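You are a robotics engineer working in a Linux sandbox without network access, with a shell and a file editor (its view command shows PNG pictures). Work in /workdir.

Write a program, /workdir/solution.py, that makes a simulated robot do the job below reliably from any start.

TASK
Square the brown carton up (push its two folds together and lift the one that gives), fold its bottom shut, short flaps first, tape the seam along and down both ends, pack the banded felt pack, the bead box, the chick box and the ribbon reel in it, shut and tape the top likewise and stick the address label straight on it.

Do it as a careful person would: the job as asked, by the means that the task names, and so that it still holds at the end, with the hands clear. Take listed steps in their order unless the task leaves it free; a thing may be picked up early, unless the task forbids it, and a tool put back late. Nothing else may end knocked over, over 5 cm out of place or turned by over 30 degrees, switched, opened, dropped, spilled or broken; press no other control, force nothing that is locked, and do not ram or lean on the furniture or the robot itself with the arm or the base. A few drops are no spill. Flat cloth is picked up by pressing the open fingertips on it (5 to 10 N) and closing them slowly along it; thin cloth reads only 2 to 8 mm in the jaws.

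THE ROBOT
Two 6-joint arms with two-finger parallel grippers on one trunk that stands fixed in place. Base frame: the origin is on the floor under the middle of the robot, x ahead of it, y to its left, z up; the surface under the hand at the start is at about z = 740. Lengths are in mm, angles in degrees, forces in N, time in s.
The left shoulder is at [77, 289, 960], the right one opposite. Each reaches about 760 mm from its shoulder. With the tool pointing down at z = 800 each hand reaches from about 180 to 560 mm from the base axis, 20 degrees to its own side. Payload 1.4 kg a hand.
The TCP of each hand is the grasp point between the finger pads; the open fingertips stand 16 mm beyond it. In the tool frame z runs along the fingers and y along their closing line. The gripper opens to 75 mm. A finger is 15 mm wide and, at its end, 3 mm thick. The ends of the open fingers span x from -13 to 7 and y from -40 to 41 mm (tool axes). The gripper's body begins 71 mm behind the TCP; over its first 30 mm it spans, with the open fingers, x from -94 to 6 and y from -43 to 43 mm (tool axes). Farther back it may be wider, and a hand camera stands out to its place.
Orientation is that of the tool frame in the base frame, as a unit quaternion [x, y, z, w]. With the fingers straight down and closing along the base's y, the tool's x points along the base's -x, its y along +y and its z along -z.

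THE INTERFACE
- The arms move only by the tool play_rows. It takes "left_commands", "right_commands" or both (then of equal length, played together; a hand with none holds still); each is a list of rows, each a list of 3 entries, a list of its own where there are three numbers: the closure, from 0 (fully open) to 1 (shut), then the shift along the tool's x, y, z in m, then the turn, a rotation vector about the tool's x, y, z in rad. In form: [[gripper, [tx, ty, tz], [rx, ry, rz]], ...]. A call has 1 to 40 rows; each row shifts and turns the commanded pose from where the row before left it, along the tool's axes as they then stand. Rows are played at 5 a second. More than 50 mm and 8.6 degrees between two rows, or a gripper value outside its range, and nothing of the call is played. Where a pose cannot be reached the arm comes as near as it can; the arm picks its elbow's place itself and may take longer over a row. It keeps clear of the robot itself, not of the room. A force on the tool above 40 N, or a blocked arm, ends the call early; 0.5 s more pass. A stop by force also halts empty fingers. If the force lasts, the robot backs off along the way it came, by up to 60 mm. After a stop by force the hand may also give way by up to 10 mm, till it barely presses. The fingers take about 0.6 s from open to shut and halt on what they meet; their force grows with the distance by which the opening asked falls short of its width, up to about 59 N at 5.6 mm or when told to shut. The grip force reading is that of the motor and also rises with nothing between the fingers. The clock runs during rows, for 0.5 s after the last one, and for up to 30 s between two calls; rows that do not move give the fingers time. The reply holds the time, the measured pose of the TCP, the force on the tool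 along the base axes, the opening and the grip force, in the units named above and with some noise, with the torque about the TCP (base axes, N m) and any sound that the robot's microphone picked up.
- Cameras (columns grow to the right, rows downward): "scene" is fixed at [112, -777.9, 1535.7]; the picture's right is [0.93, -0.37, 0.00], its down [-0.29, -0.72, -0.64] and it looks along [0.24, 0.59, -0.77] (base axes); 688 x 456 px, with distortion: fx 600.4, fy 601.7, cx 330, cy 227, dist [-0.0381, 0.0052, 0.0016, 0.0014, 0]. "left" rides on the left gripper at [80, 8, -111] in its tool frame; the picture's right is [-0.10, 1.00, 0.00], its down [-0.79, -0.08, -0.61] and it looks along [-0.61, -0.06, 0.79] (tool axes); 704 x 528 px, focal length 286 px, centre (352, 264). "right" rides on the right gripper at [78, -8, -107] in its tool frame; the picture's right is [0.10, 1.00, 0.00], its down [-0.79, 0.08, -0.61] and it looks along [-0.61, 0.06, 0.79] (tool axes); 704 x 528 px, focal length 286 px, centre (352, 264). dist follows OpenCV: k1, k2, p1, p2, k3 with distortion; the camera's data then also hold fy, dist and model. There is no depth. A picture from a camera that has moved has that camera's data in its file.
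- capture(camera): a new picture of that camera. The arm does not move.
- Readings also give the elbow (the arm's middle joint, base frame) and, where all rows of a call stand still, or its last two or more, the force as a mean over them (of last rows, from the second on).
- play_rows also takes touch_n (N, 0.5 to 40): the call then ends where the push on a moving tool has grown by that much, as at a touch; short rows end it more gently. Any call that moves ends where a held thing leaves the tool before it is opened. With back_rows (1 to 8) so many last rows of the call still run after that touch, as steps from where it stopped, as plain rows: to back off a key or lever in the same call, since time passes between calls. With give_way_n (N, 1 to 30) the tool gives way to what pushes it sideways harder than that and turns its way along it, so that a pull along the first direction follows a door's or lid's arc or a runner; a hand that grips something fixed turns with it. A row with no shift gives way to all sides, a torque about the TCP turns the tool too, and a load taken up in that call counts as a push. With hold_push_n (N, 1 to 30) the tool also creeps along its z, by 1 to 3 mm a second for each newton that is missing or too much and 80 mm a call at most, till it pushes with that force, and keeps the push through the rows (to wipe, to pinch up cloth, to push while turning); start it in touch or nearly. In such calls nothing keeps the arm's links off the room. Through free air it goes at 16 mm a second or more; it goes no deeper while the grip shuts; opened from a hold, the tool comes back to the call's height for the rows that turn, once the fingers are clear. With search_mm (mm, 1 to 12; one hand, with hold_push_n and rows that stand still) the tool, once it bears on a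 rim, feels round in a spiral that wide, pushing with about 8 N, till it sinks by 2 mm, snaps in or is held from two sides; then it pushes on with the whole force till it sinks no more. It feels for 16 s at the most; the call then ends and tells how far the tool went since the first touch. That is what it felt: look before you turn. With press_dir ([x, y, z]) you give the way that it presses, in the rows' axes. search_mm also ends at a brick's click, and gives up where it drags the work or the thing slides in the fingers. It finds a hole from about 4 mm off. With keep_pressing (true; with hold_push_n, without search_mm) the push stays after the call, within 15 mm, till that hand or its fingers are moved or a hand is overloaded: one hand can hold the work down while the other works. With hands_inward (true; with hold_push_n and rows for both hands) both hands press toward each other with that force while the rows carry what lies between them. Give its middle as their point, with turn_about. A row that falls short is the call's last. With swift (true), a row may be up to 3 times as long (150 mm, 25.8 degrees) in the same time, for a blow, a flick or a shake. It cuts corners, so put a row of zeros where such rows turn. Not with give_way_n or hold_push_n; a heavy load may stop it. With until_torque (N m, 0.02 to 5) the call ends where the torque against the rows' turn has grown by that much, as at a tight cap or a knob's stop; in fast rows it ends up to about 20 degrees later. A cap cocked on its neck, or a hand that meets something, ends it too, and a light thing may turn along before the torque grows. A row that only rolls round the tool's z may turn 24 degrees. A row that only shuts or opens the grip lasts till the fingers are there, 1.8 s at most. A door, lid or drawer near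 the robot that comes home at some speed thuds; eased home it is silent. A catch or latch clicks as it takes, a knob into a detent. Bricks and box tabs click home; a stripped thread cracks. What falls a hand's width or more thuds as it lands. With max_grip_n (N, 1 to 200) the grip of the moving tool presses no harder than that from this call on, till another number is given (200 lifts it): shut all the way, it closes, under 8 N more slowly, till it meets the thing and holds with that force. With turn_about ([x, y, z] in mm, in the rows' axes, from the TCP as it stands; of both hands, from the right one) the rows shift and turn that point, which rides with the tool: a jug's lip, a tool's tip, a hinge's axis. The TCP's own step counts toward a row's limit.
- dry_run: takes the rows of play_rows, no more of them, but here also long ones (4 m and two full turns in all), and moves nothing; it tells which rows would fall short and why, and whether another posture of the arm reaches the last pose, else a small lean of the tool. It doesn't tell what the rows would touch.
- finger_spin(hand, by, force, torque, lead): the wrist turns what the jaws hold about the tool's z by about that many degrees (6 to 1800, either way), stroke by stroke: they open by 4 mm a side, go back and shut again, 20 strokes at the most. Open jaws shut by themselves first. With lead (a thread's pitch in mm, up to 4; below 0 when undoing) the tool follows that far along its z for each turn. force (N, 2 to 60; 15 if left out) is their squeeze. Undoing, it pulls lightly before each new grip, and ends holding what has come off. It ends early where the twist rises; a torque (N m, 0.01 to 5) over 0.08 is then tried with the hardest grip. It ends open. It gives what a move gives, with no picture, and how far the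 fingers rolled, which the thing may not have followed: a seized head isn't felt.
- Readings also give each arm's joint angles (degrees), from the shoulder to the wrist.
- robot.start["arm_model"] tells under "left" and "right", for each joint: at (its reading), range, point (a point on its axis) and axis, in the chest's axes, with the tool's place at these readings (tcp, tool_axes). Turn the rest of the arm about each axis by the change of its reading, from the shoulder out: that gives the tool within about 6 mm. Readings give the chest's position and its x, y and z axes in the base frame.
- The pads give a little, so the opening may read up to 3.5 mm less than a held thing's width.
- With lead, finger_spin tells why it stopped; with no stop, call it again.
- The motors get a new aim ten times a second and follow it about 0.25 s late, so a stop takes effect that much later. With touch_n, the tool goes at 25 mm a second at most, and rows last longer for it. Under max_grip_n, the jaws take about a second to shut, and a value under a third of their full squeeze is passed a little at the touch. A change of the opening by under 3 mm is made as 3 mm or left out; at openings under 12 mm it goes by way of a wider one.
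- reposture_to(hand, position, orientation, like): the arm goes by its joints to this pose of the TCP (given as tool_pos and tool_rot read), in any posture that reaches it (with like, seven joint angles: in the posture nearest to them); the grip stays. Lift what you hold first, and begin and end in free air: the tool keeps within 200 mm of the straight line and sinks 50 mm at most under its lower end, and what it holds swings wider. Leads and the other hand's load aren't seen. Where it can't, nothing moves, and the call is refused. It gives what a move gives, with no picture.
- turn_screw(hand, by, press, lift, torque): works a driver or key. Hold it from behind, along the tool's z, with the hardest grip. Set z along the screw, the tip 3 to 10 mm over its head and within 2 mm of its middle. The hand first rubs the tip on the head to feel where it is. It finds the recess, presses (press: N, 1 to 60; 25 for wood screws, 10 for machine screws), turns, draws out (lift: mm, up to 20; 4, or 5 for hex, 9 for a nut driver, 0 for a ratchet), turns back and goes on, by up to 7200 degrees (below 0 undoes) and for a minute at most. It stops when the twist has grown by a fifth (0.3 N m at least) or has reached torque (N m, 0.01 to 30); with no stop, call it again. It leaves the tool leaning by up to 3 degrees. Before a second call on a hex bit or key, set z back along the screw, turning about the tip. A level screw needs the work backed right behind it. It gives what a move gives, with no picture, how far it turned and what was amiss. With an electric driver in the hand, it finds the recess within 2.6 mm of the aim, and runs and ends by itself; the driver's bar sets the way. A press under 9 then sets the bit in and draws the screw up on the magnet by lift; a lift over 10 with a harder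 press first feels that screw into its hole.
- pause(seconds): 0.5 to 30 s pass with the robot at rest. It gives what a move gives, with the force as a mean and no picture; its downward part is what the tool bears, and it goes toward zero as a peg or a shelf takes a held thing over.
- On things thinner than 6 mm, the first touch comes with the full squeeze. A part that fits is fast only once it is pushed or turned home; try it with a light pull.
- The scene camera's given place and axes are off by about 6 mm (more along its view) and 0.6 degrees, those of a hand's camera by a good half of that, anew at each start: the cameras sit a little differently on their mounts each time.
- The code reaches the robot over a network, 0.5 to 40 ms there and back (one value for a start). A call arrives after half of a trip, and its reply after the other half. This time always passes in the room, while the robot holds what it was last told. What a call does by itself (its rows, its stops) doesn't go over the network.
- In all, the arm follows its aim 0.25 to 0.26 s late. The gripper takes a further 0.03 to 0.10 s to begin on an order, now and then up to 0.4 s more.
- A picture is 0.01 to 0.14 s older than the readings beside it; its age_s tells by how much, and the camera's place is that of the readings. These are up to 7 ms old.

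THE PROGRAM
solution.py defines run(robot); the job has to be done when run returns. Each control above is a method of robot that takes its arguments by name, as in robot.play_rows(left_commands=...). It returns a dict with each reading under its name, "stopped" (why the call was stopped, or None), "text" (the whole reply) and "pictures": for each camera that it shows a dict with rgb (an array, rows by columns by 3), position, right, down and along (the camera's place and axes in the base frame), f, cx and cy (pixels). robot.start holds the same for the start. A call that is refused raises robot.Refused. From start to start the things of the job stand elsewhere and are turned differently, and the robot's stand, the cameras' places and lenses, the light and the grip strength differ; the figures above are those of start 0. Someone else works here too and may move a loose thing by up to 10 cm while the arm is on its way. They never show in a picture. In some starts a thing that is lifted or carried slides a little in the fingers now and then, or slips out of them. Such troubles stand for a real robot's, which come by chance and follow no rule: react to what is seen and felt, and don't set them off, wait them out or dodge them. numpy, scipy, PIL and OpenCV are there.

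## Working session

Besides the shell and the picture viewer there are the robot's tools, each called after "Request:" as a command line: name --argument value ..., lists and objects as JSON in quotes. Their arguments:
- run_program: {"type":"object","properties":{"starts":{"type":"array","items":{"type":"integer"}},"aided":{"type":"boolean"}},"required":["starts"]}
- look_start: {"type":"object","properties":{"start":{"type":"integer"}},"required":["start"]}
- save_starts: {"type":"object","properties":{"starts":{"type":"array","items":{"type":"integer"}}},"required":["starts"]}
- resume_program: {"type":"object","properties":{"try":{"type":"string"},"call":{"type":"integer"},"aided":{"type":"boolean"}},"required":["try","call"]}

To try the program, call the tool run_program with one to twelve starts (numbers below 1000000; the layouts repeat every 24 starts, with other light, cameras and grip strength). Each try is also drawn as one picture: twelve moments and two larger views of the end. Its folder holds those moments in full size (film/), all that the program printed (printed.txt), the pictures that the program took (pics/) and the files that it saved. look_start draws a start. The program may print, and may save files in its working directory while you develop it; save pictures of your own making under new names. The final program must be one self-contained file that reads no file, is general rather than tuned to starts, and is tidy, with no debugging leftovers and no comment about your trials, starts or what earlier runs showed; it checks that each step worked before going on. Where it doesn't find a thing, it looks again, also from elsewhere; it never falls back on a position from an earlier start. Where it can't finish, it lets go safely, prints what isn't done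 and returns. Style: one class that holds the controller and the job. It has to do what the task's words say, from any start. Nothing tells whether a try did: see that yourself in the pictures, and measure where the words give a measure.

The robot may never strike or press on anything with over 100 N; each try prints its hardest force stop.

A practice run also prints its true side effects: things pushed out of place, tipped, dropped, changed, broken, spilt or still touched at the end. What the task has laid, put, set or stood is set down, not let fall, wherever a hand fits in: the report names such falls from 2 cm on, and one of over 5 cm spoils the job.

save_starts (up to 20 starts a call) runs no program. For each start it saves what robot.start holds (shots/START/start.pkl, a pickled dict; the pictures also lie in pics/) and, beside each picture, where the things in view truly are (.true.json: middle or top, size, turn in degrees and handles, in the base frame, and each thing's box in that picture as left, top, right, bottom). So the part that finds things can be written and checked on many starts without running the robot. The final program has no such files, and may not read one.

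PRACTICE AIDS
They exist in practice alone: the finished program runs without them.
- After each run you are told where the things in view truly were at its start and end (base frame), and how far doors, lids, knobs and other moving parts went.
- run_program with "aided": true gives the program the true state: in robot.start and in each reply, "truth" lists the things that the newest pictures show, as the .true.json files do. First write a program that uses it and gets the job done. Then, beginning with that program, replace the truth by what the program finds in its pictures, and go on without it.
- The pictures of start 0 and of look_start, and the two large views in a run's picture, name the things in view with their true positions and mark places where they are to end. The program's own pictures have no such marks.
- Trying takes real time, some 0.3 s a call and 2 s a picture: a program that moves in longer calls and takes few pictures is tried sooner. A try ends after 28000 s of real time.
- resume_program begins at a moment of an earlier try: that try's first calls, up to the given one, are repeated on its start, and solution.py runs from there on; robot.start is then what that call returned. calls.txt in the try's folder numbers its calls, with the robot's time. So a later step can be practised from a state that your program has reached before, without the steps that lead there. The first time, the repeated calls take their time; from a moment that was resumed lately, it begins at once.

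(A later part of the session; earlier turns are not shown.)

```bash
cd /workdir && cat src/38_room.py src/40_square.py src/50_turn.py
```

```text
    # ------------------------------------------------------------------ making room

    def ashore(self, block):
        """How far a level block stays from the table's near and left edges; beyond them, zero."""
        return max(((spots(block)[:, :2] - self.corner) * vec(1, -1)).min(), 0)

    def gap(self, names, zones):
        """How far some things stay from some zones."""
        return min(block_gaps(spots(block), zones).min() for name in names for block in bulk(name, self.places[name]).values())

    def work_zones(self, work):
        """Where the opened carton stands while it is shut, is turned over, and stands while it is packed."""
        return [patch((*work, WORK_AZIMUTH), -135, 135, 100), patch((*work, 0), -125, 115, 95), patch(PACKING, -125, 125, 95)]

    def flat_zones(self, goal):
        """Where the flat carton and the fingers go as it is drawn to a place, squared there and taken to be shut."""
        start, squared = self.places["flat carton"], vec(*goal[:2] + SLIDE * heading(goal[2])[:2], goal[2])
        return ([patch(between(start, goal, share), -110, 260, 124) for share in np.linspace(0.1, 1, 6)] + [patch(goal, -145, 290, 25)]
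                + [patch(place, -115, 115, 120) for place in np.linspace(squared, (*self.work, WORK_AZIMUTH - 180), 4)[:3]])

    def choose_work(self, best):
        """The place near the best one for both hands at which the carton has the most room while it is shut."""

        def dislike(work):
            zones = self.work_zones(work)
            return (np.linalg.norm((work - best) / vec(12, 30)) ** 2 + np.maximum(25 - self.gap(["feeder"], zones), 0) / 3
                    + (self.ashore(patch((*work, WORK_AZIMUTH), -100, 100, 65)) == 0) * (450 - work[0]) / 5
                    + sum(self.gap([name], zones) < 0 for name in GOODS if name in self.blocks))

        self.work = min(best + np.column_stack(combinations((-10, 0, 10), range(-45, 31, 15))), key=dislike)

    def awkwardness(self, goal):
        """How ill a place suits the squaring: for the arms' reach, the table's edge and the things that are in the way."""
        steps = [(2, 0, 0, 14, 0), (2, 18, 1, 0, 0), (30, 6, 0, 0, 0), (80, 4, 0, 0, 0), (105, 4, 0, 0, SLIDE)]
        ways, zones = self.squaring(on_table(goal), steps, dict.fromkeys(SIDE, 0)), self.flat_zones(goal)
        fixed = self.surroundings("table", "carton", *GOODS)
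        shortfalls = [(16 - margin(way["aims"]).min()) / 5 for way in ways.values()]
        shortfalls += [(20 - self.clearance(hand, way["q"], fixed, way["opening"]).min()) / 8 for hand, way in ways.items()]
        shortfalls += [(15 - self.gap(["feeder", "gun"], zones)) / 6, (15 - self.gap(["feeder"], [patch(goal, SLIDE - 195, 0, 124)])) / 6,
                       (370 - goal[0]) / 15, 3 * (self.ashore(patch(goal, -125, 270, 70)) == 0)]
        return (np.maximum(shortfalls, 0) ** 2).sum()

    def squaring_place(self, leeway):
        """The flat carton's own place if that is nearly as good as the best one near it, else the best one."""
        place = self.places["flat carton"]
        best = min(np.column_stack(combinations(range(350, 451, 20), range(-240, -89, 25), (-96, -90))),
                   key=lambda goal: self.awkwardness(goal) + np.linalg.norm(goal - place) / 100 + np.linalg.norm(goal - FLAT_PLACE) / 70
                   + 0.7 * sum(self.gap([name], self.flat_zones(goal)) < 10 for name in GOODS))
        near = np.linalg.norm((place - best) * vec(1, 1, 2)) < 4 * leeway
        return place if near or self.awkwardness(place) < self.awkwardness(best) + leeway else best

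    def free_places(self, name, zones, near):
        """Places for a thing that lie clear of the zones and of the other things, the roomiest and nearest first."""
        others = [footprint(block) for block in self.surroundings("table", name)]
        x, y, azimuth = combinations(np.arange(200, 620, 15), np.arange(-110, 380, 15), range(-90, 90, 30))
        points = np.column_stack([x, y, 0 * x + TABLE])[:, None] + spots((0 * Z, np.eye(3), GOODS[name])) @ np.swapaxes(turn(Z, azimuth), 1, 2)
        room = block_gaps(points, others).min(1)
        free = block_gaps(points, others + zones).min(1) > 20
        dislike = np.maximum(55 - room, 0) / 8 + np.hypot(x - near[0], y - near[1]) / 60
        for index in np.flatnonzero(free)[np.argsort(dislike[free])]:
            place = vec(x[index], y[index], azimuth[index])
            if self.ashore(bulk(name, place)[name]) > 14:
                yield place

    def tidy(self, zones):
        for name in sorted(GOODS, key=lambda name: self.places[name][1]):
            self.achieve(f"move the {name} out of the way", lambda: self.move_thing(
                name, chain(self.free_places(name, zones, STORE), self.free_places(name, [], STORE))), lambda: self.gap([name], zones) >= 8)

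    def plan_drag(self, poses, arms, push=7, above=50):
        """Ways on which both hands press on a face, far apart, and draw it along; a function gives its middle and axes."""
        steps = [(0, above, 0), (0, 4, 0), *[(share, 0, push) for share in (0, 0.33, 0.67, 1)], (1, 4, 0), (1, above, 0)]
        tools, blocks, choices = ATTITUDES[ATTITUDES[:, 2, 2] < -cos(30)], self.surroundings("carton", "table"), []
        for arm in arms:
            arm = arm * np.sign((poses(0.33)[1] @ arm)[1])
            with suppress(Trouble):
                choices.append(self.plan_both("draw the carton", {hand: dict(point=TIP, opening=0, touching=True, knots=[
                    press_knot(poses(share)[0] + poses(share)[1] @ (height * Z + SIDE[hand] * arm), Z, force, blocks, tools)
                    for share, height, force in steps]) for hand in SIDE}))
                choices[-1]["left"]["cost"] += (200 - np.linalg.norm(arm)) / 4
        return min(choices, key=lambda ways: sum(way["cost"] for way in ways.values()), default={"left": None})

    def draw_flat(self, goal):
        def place(share):
            start = self.places["flat carton"]
            return between(start, goal, share * 45 / max(abs(goal[2] - start[2]), 45))

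        def face(share):
            origin, axes = on_table(place(share))
            return origin + axes @ vec(HALF_WIDTH, 0, 7), axes

        self.follow(self.approach("flat carton", lambda: self.plan_drag(face, DRAG_ARMS)), range(1, 8))
        self.note("flat carton", place(1))
        self.locate("flat carton")

    def make_room(self):
        """Move the goods that are in the way, and draw the flat carton to where the hands can square it."""
        self.choose_work(WORK)
        for leeway in (2.5, 2.5, 3, 4, 6, 8):
            goal = self.squaring_place(leeway)
            self.tidy(self.work_zones(self.work) + self.flat_zones(goal))
            if goal is self.places["flat carton"]:
                return
            self.draw_flat(goal)
        raise Trouble("the flat carton doesn't come to where it has room")

    # ------------------------------------------------------------------ squaring the carton

    def squaring(self, flat, steps, heights):
        """Ways on which the fingertips push the two folds together while the right one follows its fold up.

        The hands lean, with the jaws so far open that one fingertip stands on the table while the other is level with
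        the fold. A step holds the wall's angle, the push, the right hand's lift, a gap to the folds and a slide.
        """
        origin, (along, away, _) = flat[0], flat[1].T
        deg, push, lift, gap, slide = np.array(steps, float).T
        low = origin + times(slide - HALF_LENGTH, along) + CARD * Z
        high = low + times(2 * HALF_LENGTH + 2 * HALF_WIDTH * cos(deg), along) + times(2 * HALF_WIDTH * sin(deg), Z)
        diagonal, risen, slope = unit(high - low), np.clip((deg - 20) / 70, 0, 1.3), np.tan(np.radians(GAUGE_LEAN))
        climb = np.clip(deg - 55, 0, 20)
        plans = {"left": (low + times(climb * cos(deg) - gap, along) + times(climb * sin(deg), Z),
                          times(slope + 0.8 * risen, along) + times(0.15 * risen, away),
                          times(push * (diagonal @ along), along) - times(3 * (gap <= 0) * (deg < 50), Z)),
                 "right": (high + times(gap, along), times(0.45 * risen, away) - slope * along,
                           times(lift, Z) - times(push, diagonal))}
        ways = {}
        for hand, (place, lean, force) in plans.items():
            q = self.solve(hand, place + times(heights[hand], Z), frame(lean - Z, -away), GAUGE_TIP[hand])
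            ways[hand] = dict(q=q, aims=self.loaded(hand, q, force, GAUGE_TIP[hand]), opening=GAUGE[hand])
        return ways

    def open_up(self):
        """Push the folds together, lift the right one past the square and slide the carton to where it has room."""
        ways = self.approach("flat carton", lambda: self.squaring(
            on_table(self.places["flat carton"]), [(2, 0, 0, 14, 0)] * 3, dict.fromkeys(SIDE, vec(55, 20, -11))))
        flat = on_table(self.places["flat carton"])
        self.follow(ways, [1, 2], mm=6)
        heights = {hand: self.pose(hand, point=GAUGE_TIP[hand])[0][2] - self.pose(hand, ways[hand]["q"][2], GAUGE_TIP[hand])[0][2] - 11
                   for hand in SIDE}
        steps = [(deg, push, lift, 0, 0) for deg, push, lift in (
            (2, 0, -3), (2, 3, -3), (2, 6, -2), (2, 12, 0), (2, 18, 1), (5, 18, 1), (9, 18, 1), (13, 14, 1), (20, 9, 0),
            (30, 6, 0), (45, 4, 0), (60, 4, 0))]
        steps += [(deg, 4, 0, 0, share * SLIDE) for deg, share in ((70, 0), (80, 0), (88, 0.5), (96, 1), (105, 1))]
        self.follow(self.squaring(flat, steps, heights), range(len(steps)), deg=2.5)
        return flat[0] + SLIDE * flat[1][:, 0], flat[1]

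    def overbend(self, flat):
        """The right fingertip bends the walls far past the square, so that they spring back to it."""
        origin, (along, away, _) = flat[0], flat[1].T
        self.lift_off("left", 70 * Z - 90 * along)
        self.park("left")
        deg = vec(112, 120, 127, 133, 137, 128, 120, 112, 104, 96, 88)
        radius = 2 * HALF_WIDTH + np.where(np.arange(11) > 4, 1.2 * np.maximum(125 - deg, 0), 0)
        place = origin + times(HALF_LENGTH + radius * cos(deg), along) + times(CARD + radius * sin(deg), Z)
        q = self.solve("right", place, self.pose("right")[1], GAUGE_TIP["right"])
        force = times(np.where(np.arange(11) > 4, np.clip((deg - 105) / 12, 0, 3), 4), -Z)
        ways = {"right": dict(q=q, aims=self.loaded("right", q, force, GAUGE_TIP["right"]))}
        self.track(ways, [0, 1, 2, 3, 4, 4], gain=0.5, most=7, mm=12)
        self.call("pause", seconds=20)
        self.follow(ways, range(5, 11), mm=18)
        self.lift_off("right", 30 * Z + 60 * along)

    def square(self):
        self.make_room()
        flat = self.open_up()
        self.overbend(flat)
        self.expect(lying(flat[0][:2], self.places["flat carton"][2] + 180), OPEN, OPEN)
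        self.locate("carton")

    # ------------------------------------------------------------------ turning the carton

    def flight(self, start, goal, roll, ends, size):
        """Poses (share of the way, centre, axes) in which the carton goes clear of the table, rolling about its x."""
        (centre, axes), (end_centre, end_axes) = start, goal
        swing = Rotation.from_matrix(end_axes @ (axes @ turn(X, roll)).T).as_rotvec()
        path = [(share, centre + (end_centre - centre) * share,
                 Rotation.from_rotvec(swing * share).as_matrix() @ axes @ turn(X, roll * share))
                for share in np.linspace(0, 1, 3 + int(abs(roll) / 18))]
        lifts = [TABLE + 20 - lowest_point(whole_carton(box, ends, size)) for _, *box in path]
        return [(share, c + Z * lift, a) for lift, (share, c, a) in zip(lifts, path)]

    def plan_stand(self, hand, start, goal, ends, size, bend=28.0):
        """A way on which one hand takes the lying carton by its upper near flap and stands it up.

        The hand comes from above, so the jaws first bend the flap up; the carton follows as it is lifted.
        """
        centre, axes = start
        hinge = vec(0, CARD / 2 - size[1], -HALF_HEIGHT)
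        tilted = axes @ turn(X, -bend)
        taken = centre + axes @ hinge - tilted @ hinge, tilted
        slant, side, along = combinations(range(-72, 73, 6), (1, -1), (-30, -15, 0, 15, 30))
        fingers = times(cos(slant), Z) + times(sin(slant), X)
        grip = frame(fingers, times(side, np.cross(Y, fingers)))
        point = hinge - (FLAP - 12) * Z + times(along, X)
        steps = ([(taken[0] + rise * Z, tilted, back, start) for rise, back in ((-18, 60), (-16, -12), (6, -12))]
                 + [(c, a, 0, (c, a)) for _, c, a in self.flight(taken, goal, bend - 90, ends, size)]
                 + [(goal[0] - 3 * Z, goal[1], 0, goal), (*goal, 50, goal)])
        knots = [dict(place=c + apply(a, point - back * fingers), axes=a @ grip, dislike=np.abs(along) / 60,
                      blocks=self.surroundings("carton") + tube(box, hinge, ends, size)) for c, a, back, box in steps]
        return self.plan(hand, knots, 0 * Z, 64, PARKED, rigid=True)

    def take_flap(self, hand):
        self.hold(hand, "flap")
        if not 0.8 < self.jaws(hand, 0) < 8:
            raise Trouble("the fingers missed the flap")

    def stand_up(self, goal, ends, size):
        """Stand the lying carton up; its poses go with the size, which tells whether it lies lengthwise or crosswise."""
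        twist = turn(Z, -90 * (size is CROSSWISE))
        ways = self.approach("carton", lambda: self.best_hand(
            lambda hand: self.plan_stand(hand, (self.box[0], self.box[1] @ twist), goal, ends, size)))
        (hand, way), = ways.items()
        last = len(way["q"]) - 1
        self.follow(ways, [1, 2])
        self.take_flap(hand)
        self.expect(upright(goal[0], goal[1] @ twist.T), OPEN, self.bends[1:5])
        self.follow(ways, range(3, last), mm=12, deg=4)
        self.let_go(hand, 30)
        self.follow(ways, [last], mm=12)
        self.locate("carton")

    def plan_squeeze(self, start, path, spot, squeeze):
        """Ways on which the fingertips hold the tall carton by its long walls while it goes through some poses.

        The poses are crosswise, each with the weight that a hand bears. The fingers hold only with their ends, so they
        have to point nearly straight at the walls.
        """
        steps = ([(*start, 0, gap, force) for gap, force in ((18, 0), (3, 0), (0, squeeze))] + [(*pose, 0, squeeze) for pose in path]
                 + [(*path[-1], gap, 0) for gap in (3, 28)])
        knots = {hand: [] for hand in SIDE}
        for centre, axes, weight, gap, force in steps:
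            blocks = self.surroundings("carton") + [whole_carton((centre, axes), (FLAP, 40), CROSSWISE + 40 * Y)]
            for hand in SIDE:
                out = -SIDE[hand] * axes[:, 0]
                knot = press_knot(centre + out * (CROSSWISE[0] + gap) + axes @ spot, out, force, blocks,
                                  ATTITUDES[ATTITUDES[:, :, 2] @ out < -cos(36)])
                knots[hand].append({**knot, "force": knot["force"] + weight * Z, "dislike": 8 * knot["dislike"]})
        return self.plan_both("squeeze the carton", {hand: dict(knots=knots[hand], point=TIP, opening=0, touching=True) for hand in SIDE})

    def lay_down(self):
        """Both hands lift the carton left of its middle, so that it turns by its own weight, and set it on its right end."""
        self.bring(self.work, WORK_AZIMUTH + 2)
        start = crosswise(self.box)

        def planner(azimuth):
            goal = lying(start[0][:2] + 40 * X[:2], azimuth, CROSSWISE)
            path = [(*pose, 0.5) for _, *pose in self.flight(start, goal, -90, (FLAP, 2), CROSSWISE)]
            return goal, self.plan_squeeze(start, path + [(goal[0] - 2 * Z, goal[1], 0)], vec(0, -55, -5), 8)

        goal, ways = first_way(planner, (80, 70, 90, 60))
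        self.approach("carton", lambda: ways)
        self.expect((goal[0], goal[1] @ turn(Z, 90)), SHUT, OPEN)
        self.follow(ways, range(1, len(ways["left"]["q"])), mm=8, deg=3.5)
        self.locate("carton")

    # ------------------------------------------------------------------ sliding the standing carton

    def plan_shift(self, hand, poses):
        """A way on which one hand takes the carton by a flap that stands up, and slides it; a function gives its poses."""
        folds = dict(zip(FLAPS, self.bends[1:5]))
        slant, side = combinations(range(-60, 61, 6), (1, -1))
        knots = []
        for share, back in [(0, 65), (0, 0), (0.33, 0), (0.67, 0), (1, 0), (1, 65)]:
            box, places, tools = poses(share), [], []
            for name in (name for name in FLAPS if folds[name] < 30):
                point, normal = on_flap(box, name, folds[name], FLAP - 14, off=0)
                fingers = times(cos(slant), unit(crease(box, name)[0] - point)) + times(sin(slant), np.cross(Z, crease(box, name)[1]))
                places.append(point - back * fingers)
                tools.append(frame(fingers, times(side, np.cross(normal, fingers))))
            knots.append(dict(place=np.vstack(places), axes=np.vstack(tools), dislike=np.tile(np.abs(slant) / 40, len(tools)),
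                              blocks=self.surroundings("carton") + open_carton(box, folds)))
        return self.plan(hand, knots, 0 * Z, 40, PARKED, rigid=True)

    def shift(self, place, swing):
        """Slide the carton to a place and turn it: by a flap if one stands up, else by its walls or on its top."""
        centre, axes = self.box

        def poses(share, height=0.0):
            return centre + share * vec(*place - centre[:2], 0) + height * Z, turn(Z, share * swing) @ axes

        if min(self.bends[1:5]) < 30:
            ways = self.approach("carton", lambda: self.best_hand(lambda hand: self.plan_shift(hand, poses)))
            hand, = ways
            self.settle(hand, ways[hand]["q"][1])
            self.take_flap(hand)
            self.follow(ways, [2, 3, 4], mm=10)
            self.let_go(hand, 40)
            self.follow(ways, [5], mm=15)
        elif min(self.bends[5:]) < 30:
            path = [(*crosswise(poses(share)), 0) for share in (0.33, 0.67, 1)]
            ways = first_way(lambda along: self.plan_squeeze(crosswise(self.box), path, vec(0, along, -10), 5), (-30, 0, -60, 30))
            self.follow(self.approach("carton", lambda: ways), range(1, 8))
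        else:
            self.follow(self.approach("carton", lambda: self.plan_drag(
                lambda share: poses(share, HALF_HEIGHT + CARD / 2), TOP_ARMS, 11, 75)), range(1, 8))
        self.expect(poses(1), self.bends[1:5], self.bends[5:], self.bends[0])
        self.locate("carton")

    def bring(self, place, azimuth):
        """Bring the carton toward a place unless it is near enough; where the hands found no way it has to be nearer."""
        for _ in range(3):
            centre, axes = self.box
            swing = (azimuth - arctan(axes[1, 0], axes[0, 0]) + 90) % 180 - 90
            if max(np.linalg.norm(place - centre[:2]) / 28, abs(swing) / 10) > (0.4 if self.cramped else 1):
                with suppress(NoWay):
                    first_way(lambda share: self.shift(centre[:2] + share * (place - centre[:2]), share * swing), (1, 0.5))
```

```bash
cd /workdir && for d in runs/10[57]_start*; do echo -n "${d##*/}: "; grep -B3 -E "== step (5|16) " $d/log.txt | grep BOX | sed -E 's/.*BOX//' | tr '\n' '|'; echo; done; sed -n 1,400p src/35_look.py | grep -n "def " 
```

```text
105_start15: 
105_start17:  [405 -116 864] az139  bbf:-4 fbf:-1 lbf:86 rbf:89 rw:90| [425 -109 790] az142  bbf:90 ftf:1 ltf:89 rbf:90 rtf:90 rw:90|
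105_start18:  [431 -104 864] az141  bbf:-4 btf:1 fbf:-1 lbf:89 rbf:89 rw:89|
105_start19:  [416 -103 864] az138  bbf:-3 fbf:-1 lbf:89 rbf:90 rw:91|
105_start20:  [414 -115 864] az139  bbf:-4 fbf:-1 lbf:90 rbf:90 rw:90|
105_start21:  [424 -93 864] az142  bbf:-5 btf:1 fbf:-1 lbf:90 rbf:87 rw:88| [435 -100 790] az139  bbf:90 ftf:1 ltf:86 rbf:90 rtf:92 rw:89|
105_start22:  [434 -111 864] az138  bbf:-4 fbf:-1 lbf:89 rbf:88 rw:90| [446 -109 790] az140  bbf:90 btf:1 ftf:-1 ltf:92 rbf:90 rtf:91 rw:89|
105_start23:  [405 -110 864] az137  bbf:-3 btf:1 fbf:-1 lbf:87 rbf:89 rw:92| [421 -105 790] az142  bbf:90 fbf:90 ftf:1 ltf:89 rbf:90 rtf:90 rw:90|
107_start15:  [422 -99 864] az141  bbf:-4 btf:1 fbf:-1 lbf:92 rbf:88 rw:89|
107_start16:  [416 -131 864] az137  bbf:-3 fbf:-1 lbf:89 rbf:90 rw:92|
107_start19:  [420 -101 864] az141  bbf:-4 btf:1 fbf:-1 lbf:90 rbf:89 rw:90| [438 -109 790] az139  bbf:90 btf:1 ftf:1 lbf:90 ltf:87 rtf:90 rw:88|
107_start20:  [416 -116 864] az139  bbf:-4 lbf:90 rbf:91 rw:90| [446 -135 790] az141  bbf:90 btf:1 ftf:1 ltf:90 rbf:90 rtf:90 rw:90|
107_start21:  [421 -94 864] az140  bbf:-4 btf:1 fbf:-1 lbf:88 rbf:89 rw:89| [440 -99 790] az138  bbf:90 ltf:87 rbf:90 rtf:92 rw:88|
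107_start22:  [431 -111 864] az139  bbf:-4 btf:1 lbf:89 rbf:85 rw:92|
107_start48:  [411 -95 864] az140  bbf:-4 btf:1 fbf:-1 lbf:90 rbf:90 rw:89| [435 -98 790] az141  bbf:90 btf:1 ltf:89 rbf:90 rtf:92 rw:88|
107_start49:  [394 -99 864] az137  bbf:-4 btf:1 fbf:-1 lbf:90 rbf:91 rw:91| [417 -105 790] az140  bbf:90 btf:1 ftf:1 ltf:90 rbf:90 rtf:91 rw:90|
107_start50:  [396 -101 864] az140  bbf:-4 btf:1 fbf:-1 lbf:89 rbf:90 rw:88| [420 -107 790] az138  bbf:90 ftf:1 ltf:89 rbf:90 rtf:91 rw:88|
107_start52:  [422 -107 864] az143  bbf:-4 btf:1 fbf:-1 lbf:89 rbf:88 rw:92| [430 -110 790] az144  bbf:90 ftf:1 ltf:90 rbf:90 rtf:92 rw:91|
107_start53:  [430 -101 864] az140  bbf:-4 btf:1 fbf:-1 lbf:90 rbf:89 rw:89| [443 -105 790] az138  bbf:90 btf:1 lbf:90 ltf:91 rtf:92 rw:88|
107_start54:  [427 -106 864] az140  bbf:-4 btf:1 fbf:-1 lbf:90 rbf:91 rw:90| [441 -106 790] az138  bbf:90 btf:1 ftf:1 ltf:90 rbf:90 rtf:92 rw:88|
4:    def view(self, hand):
14:    def from_above(self, views, masks, height):
24:    def search(self, views, name):
40:    def fit(self, views, models, slack, gates=GATES, hints=()):
54:        def misses(state, chosen, side=0):
59:        def residuals(state):
81:    def match(self, views, colour, blocks):
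94:    def best_fit(self, views, model, shifts, slack=0 * SLACK):
105:    def find(self, views, name):
115:    def right_way_round(self, views, place):
121:        def darkness(place):
128:    def note(self, name, place):
132:    def expect(self, box, upper, lower, skew=0.0):
138:    def model(self, name):
141:    def adopt(self, name, arguments):
150:    def recall(self, box, bends):
160:    def corners(self, name):
165:    def overview(self, target, hands=SIDE, slant=1.0):
180:    def glance(self, name, hands):
193:    def find_opened(self, views, model):
199:    def spot(self, views, name):
208:    def locate(self, name):
231:    def on_top(self, views):
237:    def tour(self, scatter=0.0):
249:    def survey(self, views):
```

```bash
cd /workdir && cat tq.py && python3 tq.py 107 16 147 160; echo; grep -E "== step (5|6) " runs/107_start19/log.txt runs/107_start20/log.txt runs/107_start53/log.txt
```

```text
"tq.py RUN START first last : both tips in the carton's frame, call by call"
import sys; sys.path.insert(0,'/workdir')
from x3 import *
r,k,a,b=map(int,sys.argv[1:5])
for c in range(a,b+1):
    try: st=load_state(r,c,k)
    except Exception as e: continue
    g=Dev(None,None,at=1); g.__dict__.update(st)
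    if c==a: C,B=g.box
    rd=g.reading
    print(c,'%.0f'%rd['t'],*['%s %s F%s z%s m%.0f'%(h[0],f0(B.T@(g.pose(h,None,TIP)[0]-C)),f0(B.T@g.push(h,TIP)),f1(B.T@g.pose(h)[1][:,2]),margin(g.aim[h])) for h in SIDE],rd.get('heard') or '',(rd.get('stopped') or '')[:40])
147 313 l [-1 104 102] F[0 -0 -0] z[0.6 -0.5 -0.6] m19 r [-1 -108 96] F[0 -0 -0] z[-0.0 0.2 -1.0] m23  
148 315 l [2 92 104] F[-0 -0 -0] z[0.6 -0.5 -0.6] m21 r [1 -90 104] F[-0 -0 -0] z[-0.0 0.2 -1.0] m20  
149 316 l [0 81 102] F[1 -2 -1] z[0.6 -0.5 -0.6] m24 r [-0 -79 104] F[-0 1 -1] z[-0.0 0.2 -1.0] m18  
150 317 l [-1 73 98] F[0 -4 -1] z[0.6 -0.5 -0.6] m26 r [-0 -74 103] F[-0 4 -2] z[-0.0 0.2 -1.0] m17  
151 318 l [-1 68 97] F[1 -5 -2] z[0.6 -0.5 -0.6] m29 r [-0 -67 102] F[-0 5 -4] z[-0.0 0.2 -1.0] m16  
152 319 l [1 67 92] F[0 -6 -2] z[0.6 -0.5 -0.6] m31 r [-1 -61 99] F[-1 6 -5] z[-0.0 0.2 -1.0] m15  
153 320 l [2 57 91] F[0 -7 -3] z[0.6 -0.5 -0.6] m33 r [-2 -53 88] F[-1 6 -4] z[-0.0 0.2 -1.0] m14  
154 321 l [3 50 85] F[-0 -8 -3] z[0.6 -0.5 -0.6] m35 r [-3 -50 78] F[-0 6 -3] z[-0.0 0.2 -1.0] m13  
155 322 l [-10 7 72] F[-2 -2 -1] z[0.6 -0.5 -0.6] m37 r [2 -22 75] F[-0 3 -1] z[-0.0 0.2 -1.0] m12  
156 323 l [-12 13 60] F[1 -0 -1] z[0.5 -0.6 -0.6] m38 r [1 -18 65] F[-0 1 -1] z[-0.0 0.2 -1.0] m12  
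157 324 l [-1 28 47] F[-0 0 -0] z[0.6 -0.5 -0.6] m41 r [-1 -28 53] F[-0 0 -2] z[-0.0 0.2 -1.0] m12  
158 340 l [-1 30 46] F[0 0 -0] z[0.6 -0.5 -0.6] m41 r [-1 -28 53] F[-0 0 -2] z[-0.0 0.2 -1.0] m12  
159 342 l [3 72 123] F[-0 -0 -0] z[0.6 -0.5 -0.6] m21 r [2 -70 120] F[-0 0 -0] z[-0.0 0.2 -1.0] m18  
160 346 l [-58 66 146] F[-0 -0 -0] z[0.5 -0.4 -0.8] m26 r [55 -101 162] F[-0 0 -0] z[-0.1 0.4 -0.9] m17  

runs/107_start19/log.txt:136 274.4 == step 5 crease the bottom's short flaps cpu 3
runs/107_start19/log.txt:154 312.1 == step 6 fold the bottom's long flaps cpu 3
runs/107_start20/log.txt:170 339.7 == step 5 crease the bottom's short flaps cpu 3
runs/107_start20/log.txt:188 379.0 == step 6 fold the bottom's long flaps cpu 2
runs/107_start53/log.txt:129 286.7 == step 5 crease the bottom's short flaps cpu 3
runs/107_start53/log.txt:147 324.2 == step 6 fold the bottom's long flaps cpu 3
```

```bash
cd /workdir && python3 tq.py 107 19 139 151; python3 tq.py 107 20 173 184;  python3 tq.py 107 53 132 143; python3 tq.py 107 16 177 188; python3 tq.py 107 16 237 248
```

```text
139 280 l [-1 106 102] F[0 -0 -0] z[0.3 -0.3 -0.9] m13 r [-2 -106 96] F[0 0 0] z[-0.0 0.4 -0.9] m38  
140 282 l [0 92 102] F[0 0 -0] z[0.3 -0.3 -0.9] m14 r [-1 -91 103] F[-0 1 -1] z[-0.0 0.4 -0.9] m38  
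141 283 l [-1 80 102] F[0 -2 -0] z[0.3 -0.3 -0.9] m14 r [0 -79 103] F[-0 3 -1] z[-0.0 0.4 -0.9] m40  
142 284 l [-2 74 100] F[0 -3 -1] z[0.3 -0.3 -0.9] m15 r [0 -72 102] F[-0 5 -3] z[-0.0 0.4 -0.9] m41  
143 285 l [-2 67 97] F[0 -5 -2] z[0.3 -0.3 -0.9] m16 r [1 -64 100] F[-0 6 -4] z[-0.0 0.4 -0.9] m43  
144 286 l [-1 65 95] F[1 -5 -2] z[0.3 -0.3 -0.9] m17 r [0 -55 96] F[-1 6 -5] z[-0.0 0.4 -0.9] m44  
145 287 l [2 58 92] F[0 -6 -3] z[0.3 -0.3 -0.9] m16 r [-0 -48 89] F[-1 6 -5] z[-0.0 0.4 -0.9] m45  
146 288 l [4 46 88] F[0 -7 -3] z[0.3 -0.3 -0.9] m15 r [-0 -43 80] F[-1 6 -5] z[-0.0 0.4 -0.9] m46  
147 290 l [3 34 80] F[-0 -7 -4] z[0.3 -0.3 -0.9] m15 r [-1 -33 71] F[-1 6 -4] z[-0.1 0.6 -0.8] m56  
148 291 l [3 26 70] F[-1 -6 -5] z[0.3 -0.3 -0.9] m14 r [-1 -29 65] F[-1 6 -5] z[-0.1 0.6 -0.8] m54  
149 292 l [3 23 63] F[-1 -4 -6] z[0.3 -0.3 -0.9] m14 r [-1 -26 57] F[-1 5 -6] z[-0.1 0.6 -0.8] m52  
150 307 l [3 22 62] F[-1 -4 -6] z[0.3 -0.3 -0.9] m14 r [-1 -26 56] F[-1 5 -6] z[-0.1 0.6 -0.8] m52  
151 310 l [-1 70 120] F[-0 -0 -0] z[0.3 -0.3 -0.9] m11 r [-1 -70 116] F[0 -0 0] z[-0.1 0.6 -0.8] m47  
173 345 l [1 107 88] F[-0 0 0] z[0.3 -0.3 -0.9] m14 r [0 -104 97] F[0 -0 0] z[-0.1 0.4 -0.9] m37  
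174 347 l [-0 92 100] F[-0 0 1] z[0.3 -0.3 -0.9] m15 r [-1 -91 103] F[-0 0 -1] z[-0.1 0.4 -0.9] m37  
175 348 l [-2 81 103] F[-0 -2 -0] z[0.3 -0.3 -0.9] m16 r [-0 -79 103] F[0 2 -1] z[-0.1 0.4 -0.9] m39  
176 349 l [-2 72 102] F[0 -4 -1] z[0.3 -0.3 -0.9] m17 r [-0 -71 102] F[0 4 -2] z[-0.1 0.4 -0.9] m41  
177 351 l [-0 68 98] F[-0 -5 -2] z[0.3 -0.3 -0.9] m16 r [0 -63 101] F[-0 6 -4] z[-0.0 0.4 -0.9] m42  
178 352 l [0 66 96] F[0 -6 -3] z[0.3 -0.3 -0.9] m15 r [-0 -56 96] F[-0 6 -5] z[-0.1 0.4 -0.9] m43  
179 353 l [2 58 94] F[0 -7 -3] z[0.3 -0.2 -0.9] m17 r [-1 -48 91] F[-0 6 -6] z[-0.1 0.4 -0.9] m45  
180 355 l [3 40 86] F[-1 -6 -3] z[0.3 -0.3 -0.9] m19 r [-1 -37 80] F[-0 5 -4] z[-0.1 0.6 -0.8] m55  
181 356 l [3 32 76] F[-1 -6 -3] z[0.3 -0.3 -0.9] m23 r [-1 -34 75] F[-1 7 -6] z[-0.1 0.6 -0.8] m55  
182 357 l [2 28 69] F[-1 -5 -4] z[0.3 -0.3 -0.9] m26 r [-2 -29 65] F[-1 6 -7] z[-0.1 0.6 -0.8] m53  
183 358 l [2 24 58] F[-1 -4 -5] z[0.3 -0.3 -0.9] m26 r [-1 -27 55] F[-0 5 -7] z[-0.1 0.6 -0.8] m51  
184 373 l [2 24 58] F[-1 -3 -5] z[0.3 -0.3 -0.9] m26 r [-1 -26 54] F[-0 5 -7] z[-0.1 0.6 -0.8] m51  
132 292 l [-0 107 94] F[0 0 0] z[0.4 -0.1 -0.9] m21 r [1 -103 98] F[-0 0 -0] z[-0.1 0.6 -0.8] m47  
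133 294 l [1 92 103] F[-0 0 -0] z[0.4 -0.1 -0.9] m22 r [-1 -90 104] F[-0 2 -1] z[-0.1 0.6 -0.8] m48  
134 295 l [-3 81 102] F[0 -2 -1] z[0.4 -0.1 -0.9] m23 r [-0 -76 102] F[-0 3 -2] z[-0.1 0.6 -0.8] m51  
135 296 l [-3 74 99] F[0 -4 -1] z[0.4 -0.1 -0.9] m24 r [-0 -70 101] F[-0 5 -3] z[-0.1 0.6 -0.8] m52  
136 297 l [-4 69 95] F[0 -5 -2] z[0.4 -0.1 -0.9] m25 r [-0 -63 99] F[-0 7 -4] z[-0.1 0.6 -0.8] m54  
137 298 l [1 67 96] F[0 -6 -2] z[0.4 -0.1 -0.9] m26 r [-0 -59 90] F[-0 7 -4] z[-0.1 0.6 -0.8] m54  
138 299 l [1 62 95] F[1 -7 -3] z[0.4 -0.1 -0.9] m29 r [-1 -51 86] F[-1 8 -5] z[-0.1 0.6 -0.8] m56  
139 300 l [3 33 95] F[-0 -5 -4] z[0.4 -0.1 -0.9] m29 r [-1 -40 80] F[-1 8 -4] z[-0.1 0.6 -0.8] m57  
140 302 l [3 30 83] F[0 -5 -5] z[0.4 -0.1 -0.9] m29 r [-1 -31 77] F[-1 8 -5] z[-0.1 0.6 -0.8] m57  
141 303 l [3 25 67] F[-1 -4 -5] z[0.4 -0.1 -0.9] m28 r [-0 -24 71] F[-1 7 -6] z[-0.1 0.6 -0.8] m57  
142 304 l [2 24 56] F[-1 -2 -5] z[0.4 -0.1 -0.9] m29 r [0 -20 61] F[-1 5 -8] z[-0.1 0.6 -0.8] m59  
143 320 l [2 24 56] F[-1 -2 -5] z[0.4 -0.1 -0.9] m29 r [0 -20 59] F[-1 4 -7] z[-0.1 0.6 -0.8] m59  
177 371 l [-1 107 98] F[0 0 -0] z[0.4 -0.2 -0.9] m21 r [1 -102 97] F[0 -0 0] z[-0.0 0.4 -0.9] m34  
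178 372 l [-1 93 99] F[-1 0 1] z[0.4 -0.1 -0.9] m19 r [-2 -91 103] F[0 0 -1] z[-0.0 0.4 -0.9] m34  
179 373 l [-3 71 98] F[-1 -0 0] z[0.4 -0.2 -0.9] m20 r [2 -72 101] F[0 0 -1] z[-0.0 0.5 -0.9] m37  
180 374 l [-4 65 93] F[-1 -1 0] z[0.4 -0.2 -0.9] m20 r [2 -66 100] F[0 1 -1] z[-0.0 0.5 -0.9] m38  
181 375 l [-5 63 91] F[-0 -1 0] z[0.4 -0.2 -0.9] m21 r [1 -62 97] F[0 1 -2] z[-0.0 0.4 -0.9] m38  
182 376 l [-2 63 85] F[-1 -1 1] z[0.4 -0.1 -0.9] m22 r [1 -57 92] F[-0 2 -2] z[-0.0 0.4 -0.9] m38  
183 378 l [-2 62 85] F[-0 -2 1] z[0.4 -0.1 -0.9] m23 r [1 -51 84] F[-1 2 -2] z[-0.1 0.6 -0.8] m48  
184 379 l [-0 58 83] F[0 -4 -0] z[0.4 -0.1 -0.9] m22 r [1 -48 79] F[-1 5 -5] z[-0.1 0.6 -0.8] m51  
185 380 l [6 55 78] F[0 -6 -1] z[0.4 -0.1 -0.9] m22 r [-1 -41 70] F[-2 7 -6] z[-0.1 0.6 -0.8] m54  
186 381 l [-8 11 59] F[-0 -1 0] z[0.4 -0.2 -0.9] m21 r [-5 -30 61] F[-1 4 -4] z[-0.1 0.6 -0.8] m53  
187 383 l [-6 26 47] F[-0 1 1] z[0.4 -0.2 -0.9] m21 r [-2 -28 54] F[-1 2 -4] z[-0.1 0.6 -0.8] m52  
188 398 l [-6 26 46] F[-0 1 1] z[0.4 -0.2 -0.9] m21 r [-1 -28 53] F[-1 2 -4] z[-0.1 0.6 -0.8] m52  
237 499 l [-1 105 102] F[0 -0 -0] z[0.4 -0.1 -0.9] m14 r [2 -104 97] F[-0 0 -0] z[-0.0 0.4 -0.9] m36  
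238 501 l [-0 92 106] F[0 -0 -1] z[0.4 -0.1 -0.9] m12 r [-0 -91 103] F[-0 0 -1] z[-0.0 0.4 -0.9] m36  
239 502 l [-2 72 93] F[0 -1 -1] z[0.4 -0.1 -0.9] m16 r [3 -74 98] F[-0 1 -2] z[-0.0 0.5 -0.9] m40  
240 503 l [-7 62 86] F[-0 -1 -0] z[0.4 -0.2 -0.9] m17 r [1 -68 94] F[-0 1 -2] z[-0.0 0.5 -0.9] m41  
241 504 l [-6 60 85] F[-0 -0 -1] z[0.4 -0.2 -0.9] m17 r [2 -62 90] F[-0 0 -1] z[-0.0 0.4 -0.9] m41  
242 506 l [-3 62 83] F[-0 -0 -0] z[0.4 -0.1 -0.9] m18 r [2 -59 87] F[-0 1 -2] z[-0.0 0.4 -0.9] m40  
243 507 l [-1 62 81] F[-0 -1 -0] z[0.4 -0.1 -0.9] m19 r [1 -56 82] F[-1 1 -3] z[-0.0 0.4 -0.9] m40  
244 508 l [0 61 79] F[1 -2 -1] z[0.4 -0.1 -0.9] m21 r [0 -50 73] F[-1 2 -3] z[-0.1 0.6 -0.8] m52  
245 509 l [2 60 69] F[0 -3 -1] z[0.4 -0.1 -0.9] m24 r [0 -48 68] F[-2 5 -5] z[-0.1 0.6 -0.8] m55  
246 510 l [3 56 61] F[0 -5 -1] z[0.4 -0.1 -0.9] m24 r [-2 -42 60] F[-2 5 -5] z[-0.1 0.6 -0.8] m55  
247 511 l [1 48 52] F[0 -5 -2] z[0.4 -0.1 -0.9] m24 r [-4 -41 51] F[-1 5 -6] z[-0.1 0.6 -0.8] m54  
248 527 l [-0 44 51] F[0 -5 -2] z[0.4 -0.1 -0.9] m24 r [-5 -40 50] F[-1 4 -5] z[-0.1 0.6 -0.8] m54  
```

```bash
cd /workdir && cat > /tmp/fl.py <<'E'
import sys,re,glob; sys.path.insert(0,'/workdir')
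from x3 import *
for d in sorted(glob.glob('runs/10[57]_start*')):
    r,k=int(d[5:8]),int(d.split('start')[1])
    for m in re.finditer(r'^\s*(\d+) +[\d.]+ == step (5|16) ',open(d+'/log.txt').read(),re.M):
        c0=int(m.group(1)); st=load_state(r,c0,k); T=st['T']; end='bottom' if m.group(2)=='5' else 'top'
        info=' '.join('%.1f'%T['brown carton %s %s flap'%(s,end)]['now'] for s in('left','right'))+' w%.1f'%T['brown carton right wall']['now']
        G=[]
        for c in range(c0+1,c0+40):
            try: s=load_state(r,c,k)
            except Exception: continue
            g=Dev(None,None,at=1); g.__dict__.update(s); C,B=g.box
            p=[B.T@(g.pose(h,None,TIP)[0]-C) for h in SIDE]; f=[B.T@g.push(h,TIP) for h in SIDE]
            if G or (70<p[0][1]<86 and -86<p[1][1]<-70 and p[0][2]<110 and abs(p[0][0])<15): G.append((p,f))
            if len(G)==8: break
        print(r,k,end[0],info,'L',f0([p[0][1] for p,f in G]),'R',f0([-p[1][1] for p,f in G]),'FL',f0([-f[0][1] for p,f in G]))
E
python3 /tmp/fl.py
```

```text
105 17 b 85.8 89.2 w89.7 L [82 70 66 59 46 36 28 22] R [77 70 62 54 41 32 28 22] FL [2 4 5 6 6 5 4 3]
105 17 t 89.4 90.3 w90.1 L [79 71 66 63 41 36 24 19] R [77 69 63 55 46 37 29 23] FL [1 3 4 5 5 5 3 1]
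105 18 b 88.8 88.9 w89.3 L [81 71 66 62 45 35 28 20] R [77 71 62 56 45 38 27 21] FL [1 3 4 5 5 5 3 1]
105 19 b 89.2 89.5 w90.6 L [81 71 66 59 46 39 25 22] R [78 70 62 52 41 32 28 22] FL [2 4 5 6 6 6 4 3]
105 20 b 90.1 89.6 w90.4 L [82 72 66 58 37 15 23 34] R [79 71 64 53 43 19 26 32] FL [1 3 5 5 5 2 2 4]
105 21 b 89.9 86.9 w88.2 L [80 70 66 60 44 35 24 21] R [76 69 64 54 42 32 28 23] FL [2 3 5 6 5 5 3 2]
105 21 t 86.4 91.6 w88.6 L [79 72 67 63 43 32 27 19] R [76 68 61 52 41 31 26 22] FL [2 3 5 6 5 5 4 2]
105 22 b 89.4 88.0 w89.9 L [81 71 66 63 50 32 22 17] R [77 68 62 52 41 33 26 20] FL [2 3 5 5 6 5 3 1]
105 22 t 91.6 91.1 w88.7 L [80 73 67 60 43 35 27 21] R [77 69 62 52 42 32 27 22] FL [2 3 5 6 5 5 4 3]
105 23 b 86.7 88.6 w91.9 L [80 70 68 64 45 33 27 20] R [75 68 62 53 44 37 26 21] FL [2 4 5 6 6 5 4 2]
105 23 t 89.1 90.4 w89.7 L [77 71 67 61 48 37 32 25] R [78 71 65 57 47 37 30 23] FL [1 3 5 6 6 6 6 5]
107 15 b 91.9 88.1 w88.6 L [83 74 68 64 54 38 28 26] R [80 72 65 53 49 43 34 27] FL [1 3 5 5 6 6 3 2]
107 16 b 89.2 89.8 w91.8 L [81 73 68 67 57 50 7 13] R [79 74 67 61 53 50 22 18] FL [2 4 5 6 7 8 2 0]
107 19 b 89.9 88.6 w90.5 L [80 74 67 65 58 46 34 26] R [79 72 64 55 48 43 33 29] FL [2 3 5 5 6 7 7 6]
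107 19 t 86.8 90.2 w88.0 L [78 73 69 66 58 44 36 31] R [78 71 63 62 52 41 35 30] FL [2 3 5 6 7 7 7 7]
107 20 b 89.5 90.8 w90.5 L [81 72 68 66 58 40 32 28] R [79 71 63 56 48 37 34 29] FL [2 4 5 6 7 6 6 5]
107 20 t 90.4 90.3 w89.7 L [80 73 69 67 57 46 36 30] R [78 73 64 56 46 38 32 28] FL [2 3 5 6 7 7 7 7]
107 21 b 88.3 89.4 w89.0 L [81 73 69 66 59 43 31 26] R [78 71 63 55 49 44 37 31] FL [2 3 5 6 7 7 6 5]
107 21 t 87.2 91.8 w87.5 L [80 74 70 68 58 39 30 24] R [77 71 62 55 47 37 32 27] FL [1 3 4 6 7 6 5 4]
107 22 b 88.7 85.2 w92.1 L [81 74 69 66 62 31 29 24] R [77 70 65 58 48 41 29 23] FL [2 3 5 5 7 5 4 2]
107 48 b 89.9 89.5 w88.6 L [82 73 69 66 56 40 30 27] R [78 72 64 55 49 43 36 29] FL [1 3 5 6 7 6 5 5]
107 48 t 88.9 91.6 w87.5 L [80 74 69 66 54 40 35 28] R [77 71 64 58 47 38 33 28] FL [1 3 5 6 6 6 6 5]
107 49 b 90.0 90.7 w91.4 L [85 74 70 66 50 38 29 25] R [79 72 63 54 46 39 34 28] FL [3 5 6 7 7 6 5 4]
107 49 t 89.6 90.9 w89.9 L [81 74 70 61 48 38 30 26] R [80 74 67 57 49 41 33 27] FL [1 4 6 6 6 5 4 3]
107 50 b 88.6 89.8 w88.4 L [80 71 66 63 54 45 33 28] R [80 74 68 61 48 42 36 30] FL [1 3 5 5 6 6 5 5]
107 50 t 88.7 91.4 w87.5 L [72 60 58 58 54 46 38 34] R [71 66 60 58 52 44 37 34] FL [0 -0 -0 -0 -0 0 0 1]
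107 52 b 89.0 88.5 w92.4 L [82 73 68 65 58 51 36 26] R [79 71 62 56 48 46 39 27] FL [2 3 5 6 7 8 8 7]
107 52 t 90.0 91.7 w91.1 L [79 72 67 63 47 38 30 24] R [79 72 67 63 53 45 37 31] FL [2 4 5 6 6 5 4 3]
107 53 b 89.6 88.6 w89.1 L [81 74 69 67 62 33 30 25] R [76 70 63 59 51 40 31 24] FL [2 4 5 6 7 5 5 4]
107 53 t 91.4 92.5 w88.5 L [79 73 68 66 56 42 34 30] R [77 70 62 55 45 37 32 27] FL [2 3 5 6 6 6 6 6]
107 54 b 89.6 91.1 w89.9 L [82 74 69 65 55 42 31 28] R [79 71 65 55 47 42 34 31] FL [2 3 5 6 6 6 5 5]
107 54 t 89.5 92.5 w87.5 L [82 75 72 68 49 40 31 26] R [77 70 64 56 46 37 31 27] FL [2 4 6 7 7 6 5 4]
```

```bash
cd /workdir && cat > solution.py <<'E'
import sys; sys.path.insert(0,'/workdir')
from x3 import *
@guarded
def run(robot):
    g=Dev(robot,None,at=(107,144,16))
    old=g.follow
    def follow(W,ks,*a,**k):
        old(W,ks,*a,**k); ks=list(ks)
        g.snap('scene','k%d'%ks[-1]); c,B=upright(*g.true_box())
        print('k',ks[-1],*['%s F%s'%(f0(B.T@(g.pose(h,None,TIP)[0]-c)),f1(B.T@g.push(h,TIP))) for h in SIDE],end=' '); g.show()
    g.follow=follow
    g.fold_long()
E
```

```text
(no output)
```

Request:
resume_program --try "107_start16" --call 144 --aided true

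```text
start 16: the program ran to its end; ended at 347 s after 29 calls; force stops 0; side effects: none; picture: runs/108_start16/film.png
truly, at the start (base frame, mm): brown carton middle [491.0, -267.0, 742.0], turned -20.0 degrees; banded felt pack middle [532.0, 167.0, 753.0], turned -68.0 degrees; brown carton inside top [477.0, -307.0, 818.0], turned -20.0 degrees; bead box middle [384.0, -63.0, 754.0], turned 158.0 degrees; chick box middle [454.0, 33.0, 757.0], turned -11.0 degrees; ribbon reel middle [377.0, 174.0, 752.0], turned 122.0 degrees; address label middle [656.0, 50.0, 815.0], turned -117.0 degrees; brown carton left wall middle [458.0, -256.0, 748.0], turned to 2.0 degrees (shut 90.0, open 0.0); brown carton left bottom flap middle [430.0, -333.0, 748.0], turned to 0.0 degrees (shut 90.0, open 0.0); brown carton left top flap middle [485.0, -178.0, 748.0], turned to 0.0 degrees (shut 90.0, open 0.0); brown carton front bottom flap middle [462.0, -349.0, 742.0], turned to 0.0 degrees (shut 90.0, open 0.0); brown carton front top flap middle [520.0, -186.0, 742.0], turned to 0.0 degrees (shut 90.0, open 0.0); brown carton back wall middle [632.0, -318.0, 751.0], turned to 178.0 degrees (shut 90.0, open 0.0); brown carton back bottom flap middle [603.0, -399.0, 751.0], turned to 0.0 degrees (shut 90.0, open 0.0); brown carton back top flap middle [661.0, -236.0, 751.0], turned to 0.0 degrees (shut 90.0, open 0.0); brown carton right top flap middle [693.0, -252.0, 744.0], turned to -0.0 degrees (shut 90.0, open 0.0)
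truly, at the end (base frame, mm): brown carton middle [300.0, -240.0, 864.0], turned -44.0 degrees; banded felt pack middle [532.0, 167.0, 753.0], turned -68.0 degrees; brown carton inside top [354.0, -185.0, 906.0], turned -44.0 degrees; bead box middle [357.0, 87.0, 754.0], turned -179.0 degrees; chick box middle [454.0, 33.0, 757.0], turned -10.0 degrees; ribbon reel middle [377.0, 174.0, 752.0], turned 122.0 degrees; address label middle [656.0, 50.0, 815.0], turned -117.0 degrees; brown carton back bottom flap middle [408.0, -133.0, 950.0], turned to 2.8 degrees (shut 90.0, open 0.0); brown carton front bottom flap middle [314.0, -225.0, 944.0], turned to 32.3 degrees (shut 90.0, open 0.0); brown carton right bottom flap middle [408.0, -237.0, 909.0], turned to 89.3 degrees (shut 90.0, open 0.0); brown carton right wall middle [435.0, -264.0, 864.0], turned to 89.0 degrees (shut 90.0, open 0.0); brown carton back wall middle [409.0, -132.0, 864.0], turned to 91.0 degrees (shut 90.0, open 0.0); brown carton left bottom flap middle [302.0, -135.0, 909.0], turned to 88.8 degrees (shut 90.0, open 0.0); brown carton back top flap middle [410.0, -132.0, 778.0], turned to -0.1 degrees (shut 90.0, open 0.0); brown carton right top flap middle [434.0, -264.0, 782.0], turned to 0.0 degrees (shut 90.0, open 0.0); brown carton front top flap middle [301.0, -239.0, 778.0], turned to 1.3 degrees (shut 90.0, open 0.0)
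truly, parts that move: brown carton left wall turns from 90 (shut) to 0 (open) degrees: 2 at the start, 2 to 135 on the way, 91.8 at the end; brown carton left bottom flap turns from 90 (shut) to 0 (open) degrees: 0 at the start, 0 to 146.9 on the way, 88.8 at the end; brown carton left top flap turns from 90 (shut) to 0 (open) degrees: 0 at the start, 0 to 0.4 on the way, 0.3 at the end; brown carton front bottom flap turns from 90 (shut) to 0 (open) degrees: 0 at the start, -2.5 to 56.1 on the way, 32.3 at the end; brown carton front top flap turns from 90 (shut) to 0 (open) degrees: 0 at the start, -0.1 to 4.9 on the way, 1.3 at the end; brown carton back wall turns from 90 (shut) to 0 (open) degrees: 178 at the start, 45 to 178 on the way, 91 at the end; brown carton back bottom flap turns from 90 (shut) to 0 (open) degrees: 0 at the start, -16.5 to 16.9 on the way, 2.8 at the end; brown carton back top flap turns from 90 (shut) to 0 (open) degrees: 0 at the start, -1.2 to 1.4 on the way, -0.1 at the end
```

```bash
cd /workdir && cat runs/108_start16/log.txt | cut -c1-200; python3 - <<'E'
import cv2,numpy as np
I=[cv2.imread('/workdir/runs/108_start16/k%d.png'%k) for k in (3,4,5,6,7,8)]
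print(I[0].shape)
I=[cv2.resize(i[40:260,170:430],None,fx=2,fy=2,interpolation=cv2.INTER_CUBIC) for i in I]
cv2.imwrite('/workdir/v/o.png',np.vstack([np.hstack(I[:3]),np.hstack(I[3:])]))
E
```

```text
147 313.7    fit carton 2 x1 0.95 [429 -133 -2 -2 90 90 -4 -1 1 -0 1 -1] d [-2 2 -2]
k 1 [12 100 107] F[0.4 -0.3 -0.2] [15 -83 105] F[-0.1 -0.5 0.5] 149 315.4 BOX [416 -131 864] az137  bbf:-3 fbf:-1 ftf:1 lbf:89 rbf:90 rw:92
k 2 [12 87 102] F[0.3 -1.9 -0.4] [14 -73 107] F[-0.1 1.5 -0.1] 151 316.6 BOX [417 -131 864] az137  fbf:5 ftf:1 lbf:89 rbf:90 rw:91
k 3 [11 78 102] F[0.3 -3.5 -1.2] [14 -69 106] F[-0.0 3.6 -1.7] 153 317.7 BOX [417 -130 864] az137  bbf:8 fbf:9 ftf:1 lbf:89 rbf:90 rw:91
k 4 [11 74 99] F[0.5 -5.1 -2.0] [14 -63 105] F[-0.3 5.5 -3.6] 155 318.7 BOX [417 -130 864] az137  bbf:12 fbf:15 ftf:1 lbf:89 rbf:90 rw:91
k 5 [13 72 96] F[0.7 -6.1 -2.2] [14 -54 101] F[-0.5 6.0 -4.8] 157 319.7 BOX [417 -130 864] az137  bbf:14 fbf:24 ftf:1 lbf:89 rbf:90 rw:91
k 6 [14 71 95] F[0.2 -6.8 -2.6] [12 -39 92] F[-0.4 5.5 -4.1] 159 320.6 BOX [413 -137 864] az137  bbf:16 fbf:41 ftf:5 lbf:89 rbf:90 rw:90
k 7 [13 72 87] F[-0.3 -7.6 -2.4] [11 -29 82] F[-0.8 6.0 -3.1] 161 321.6 BOX [407 -142 864] az135  bbf:17 fbf:56 ftf:4 lbf:89 rbf:90 rw:90
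k 8 [12 88 81] F[-0.4 -4.2 -1.7] [20 50 80] F[-0.3 3.7 -2.3] 163 322.7 BOX [365 -175 864] az136  bbf:3 btf:-1 fbf:33 ftf:1 lbf:89 rbf:89 rw:89
k 9 [9 95 58] F[0.4 0.0 -0.3] [25 71 67] F[-0.1 0.3 -1.0] 165 323.9 BOX [354 -184 864] az137  bbf:3 fbf:33 ftf:1 lbf:89 rbf:89 rw:89
k 10 [20 118 50] F[0.5 0.1 -0.2] [23 63 55] F[-0.3 -0.0 -1.6] 167 325.2 BOX [353 -185 865] az137  bbf:3 fbf:34 ftf:1 lbf:89 rbf:89 rw:89
k 13 [18 162 122] F[-0.3 0.1 0.1] [23 19 123] F[-0.2 0.1 -0.3] 170 342.7 BOX [355 -186 864] az136  bbf:3 fbf:32 ftf:1 lbf:89 rbf:89 rw:89
173 346.8    fit carton 2 x1 0.31 [449 -148 -4 11 90 90 45 49 -5 -0 2 -0] d [18 -13 -4]
173 346.8    fit carton 2 x11 0.92 [364 -191 -3 1 90 90 2 35 1 -0 -1 -1] d [-67 -56 -3]
173 346.8    fit carton 2 x1 0.49 [419 -149 14 21 90 90 -26 -8 -20 -0 2 -0] d [-12 -14 14]
173 346.8    fit carton 2 x11 0.77 [370 -193 -4 -6 90 90 4 25 1 -0 1 -0] d [-60 -58 -4]
173 346.8 BOX [355 -186 864] az136  bbf:3 fbf:32 ftf:1 lbf:89 rbf:89 rw:89
(456, 688, 3)
```

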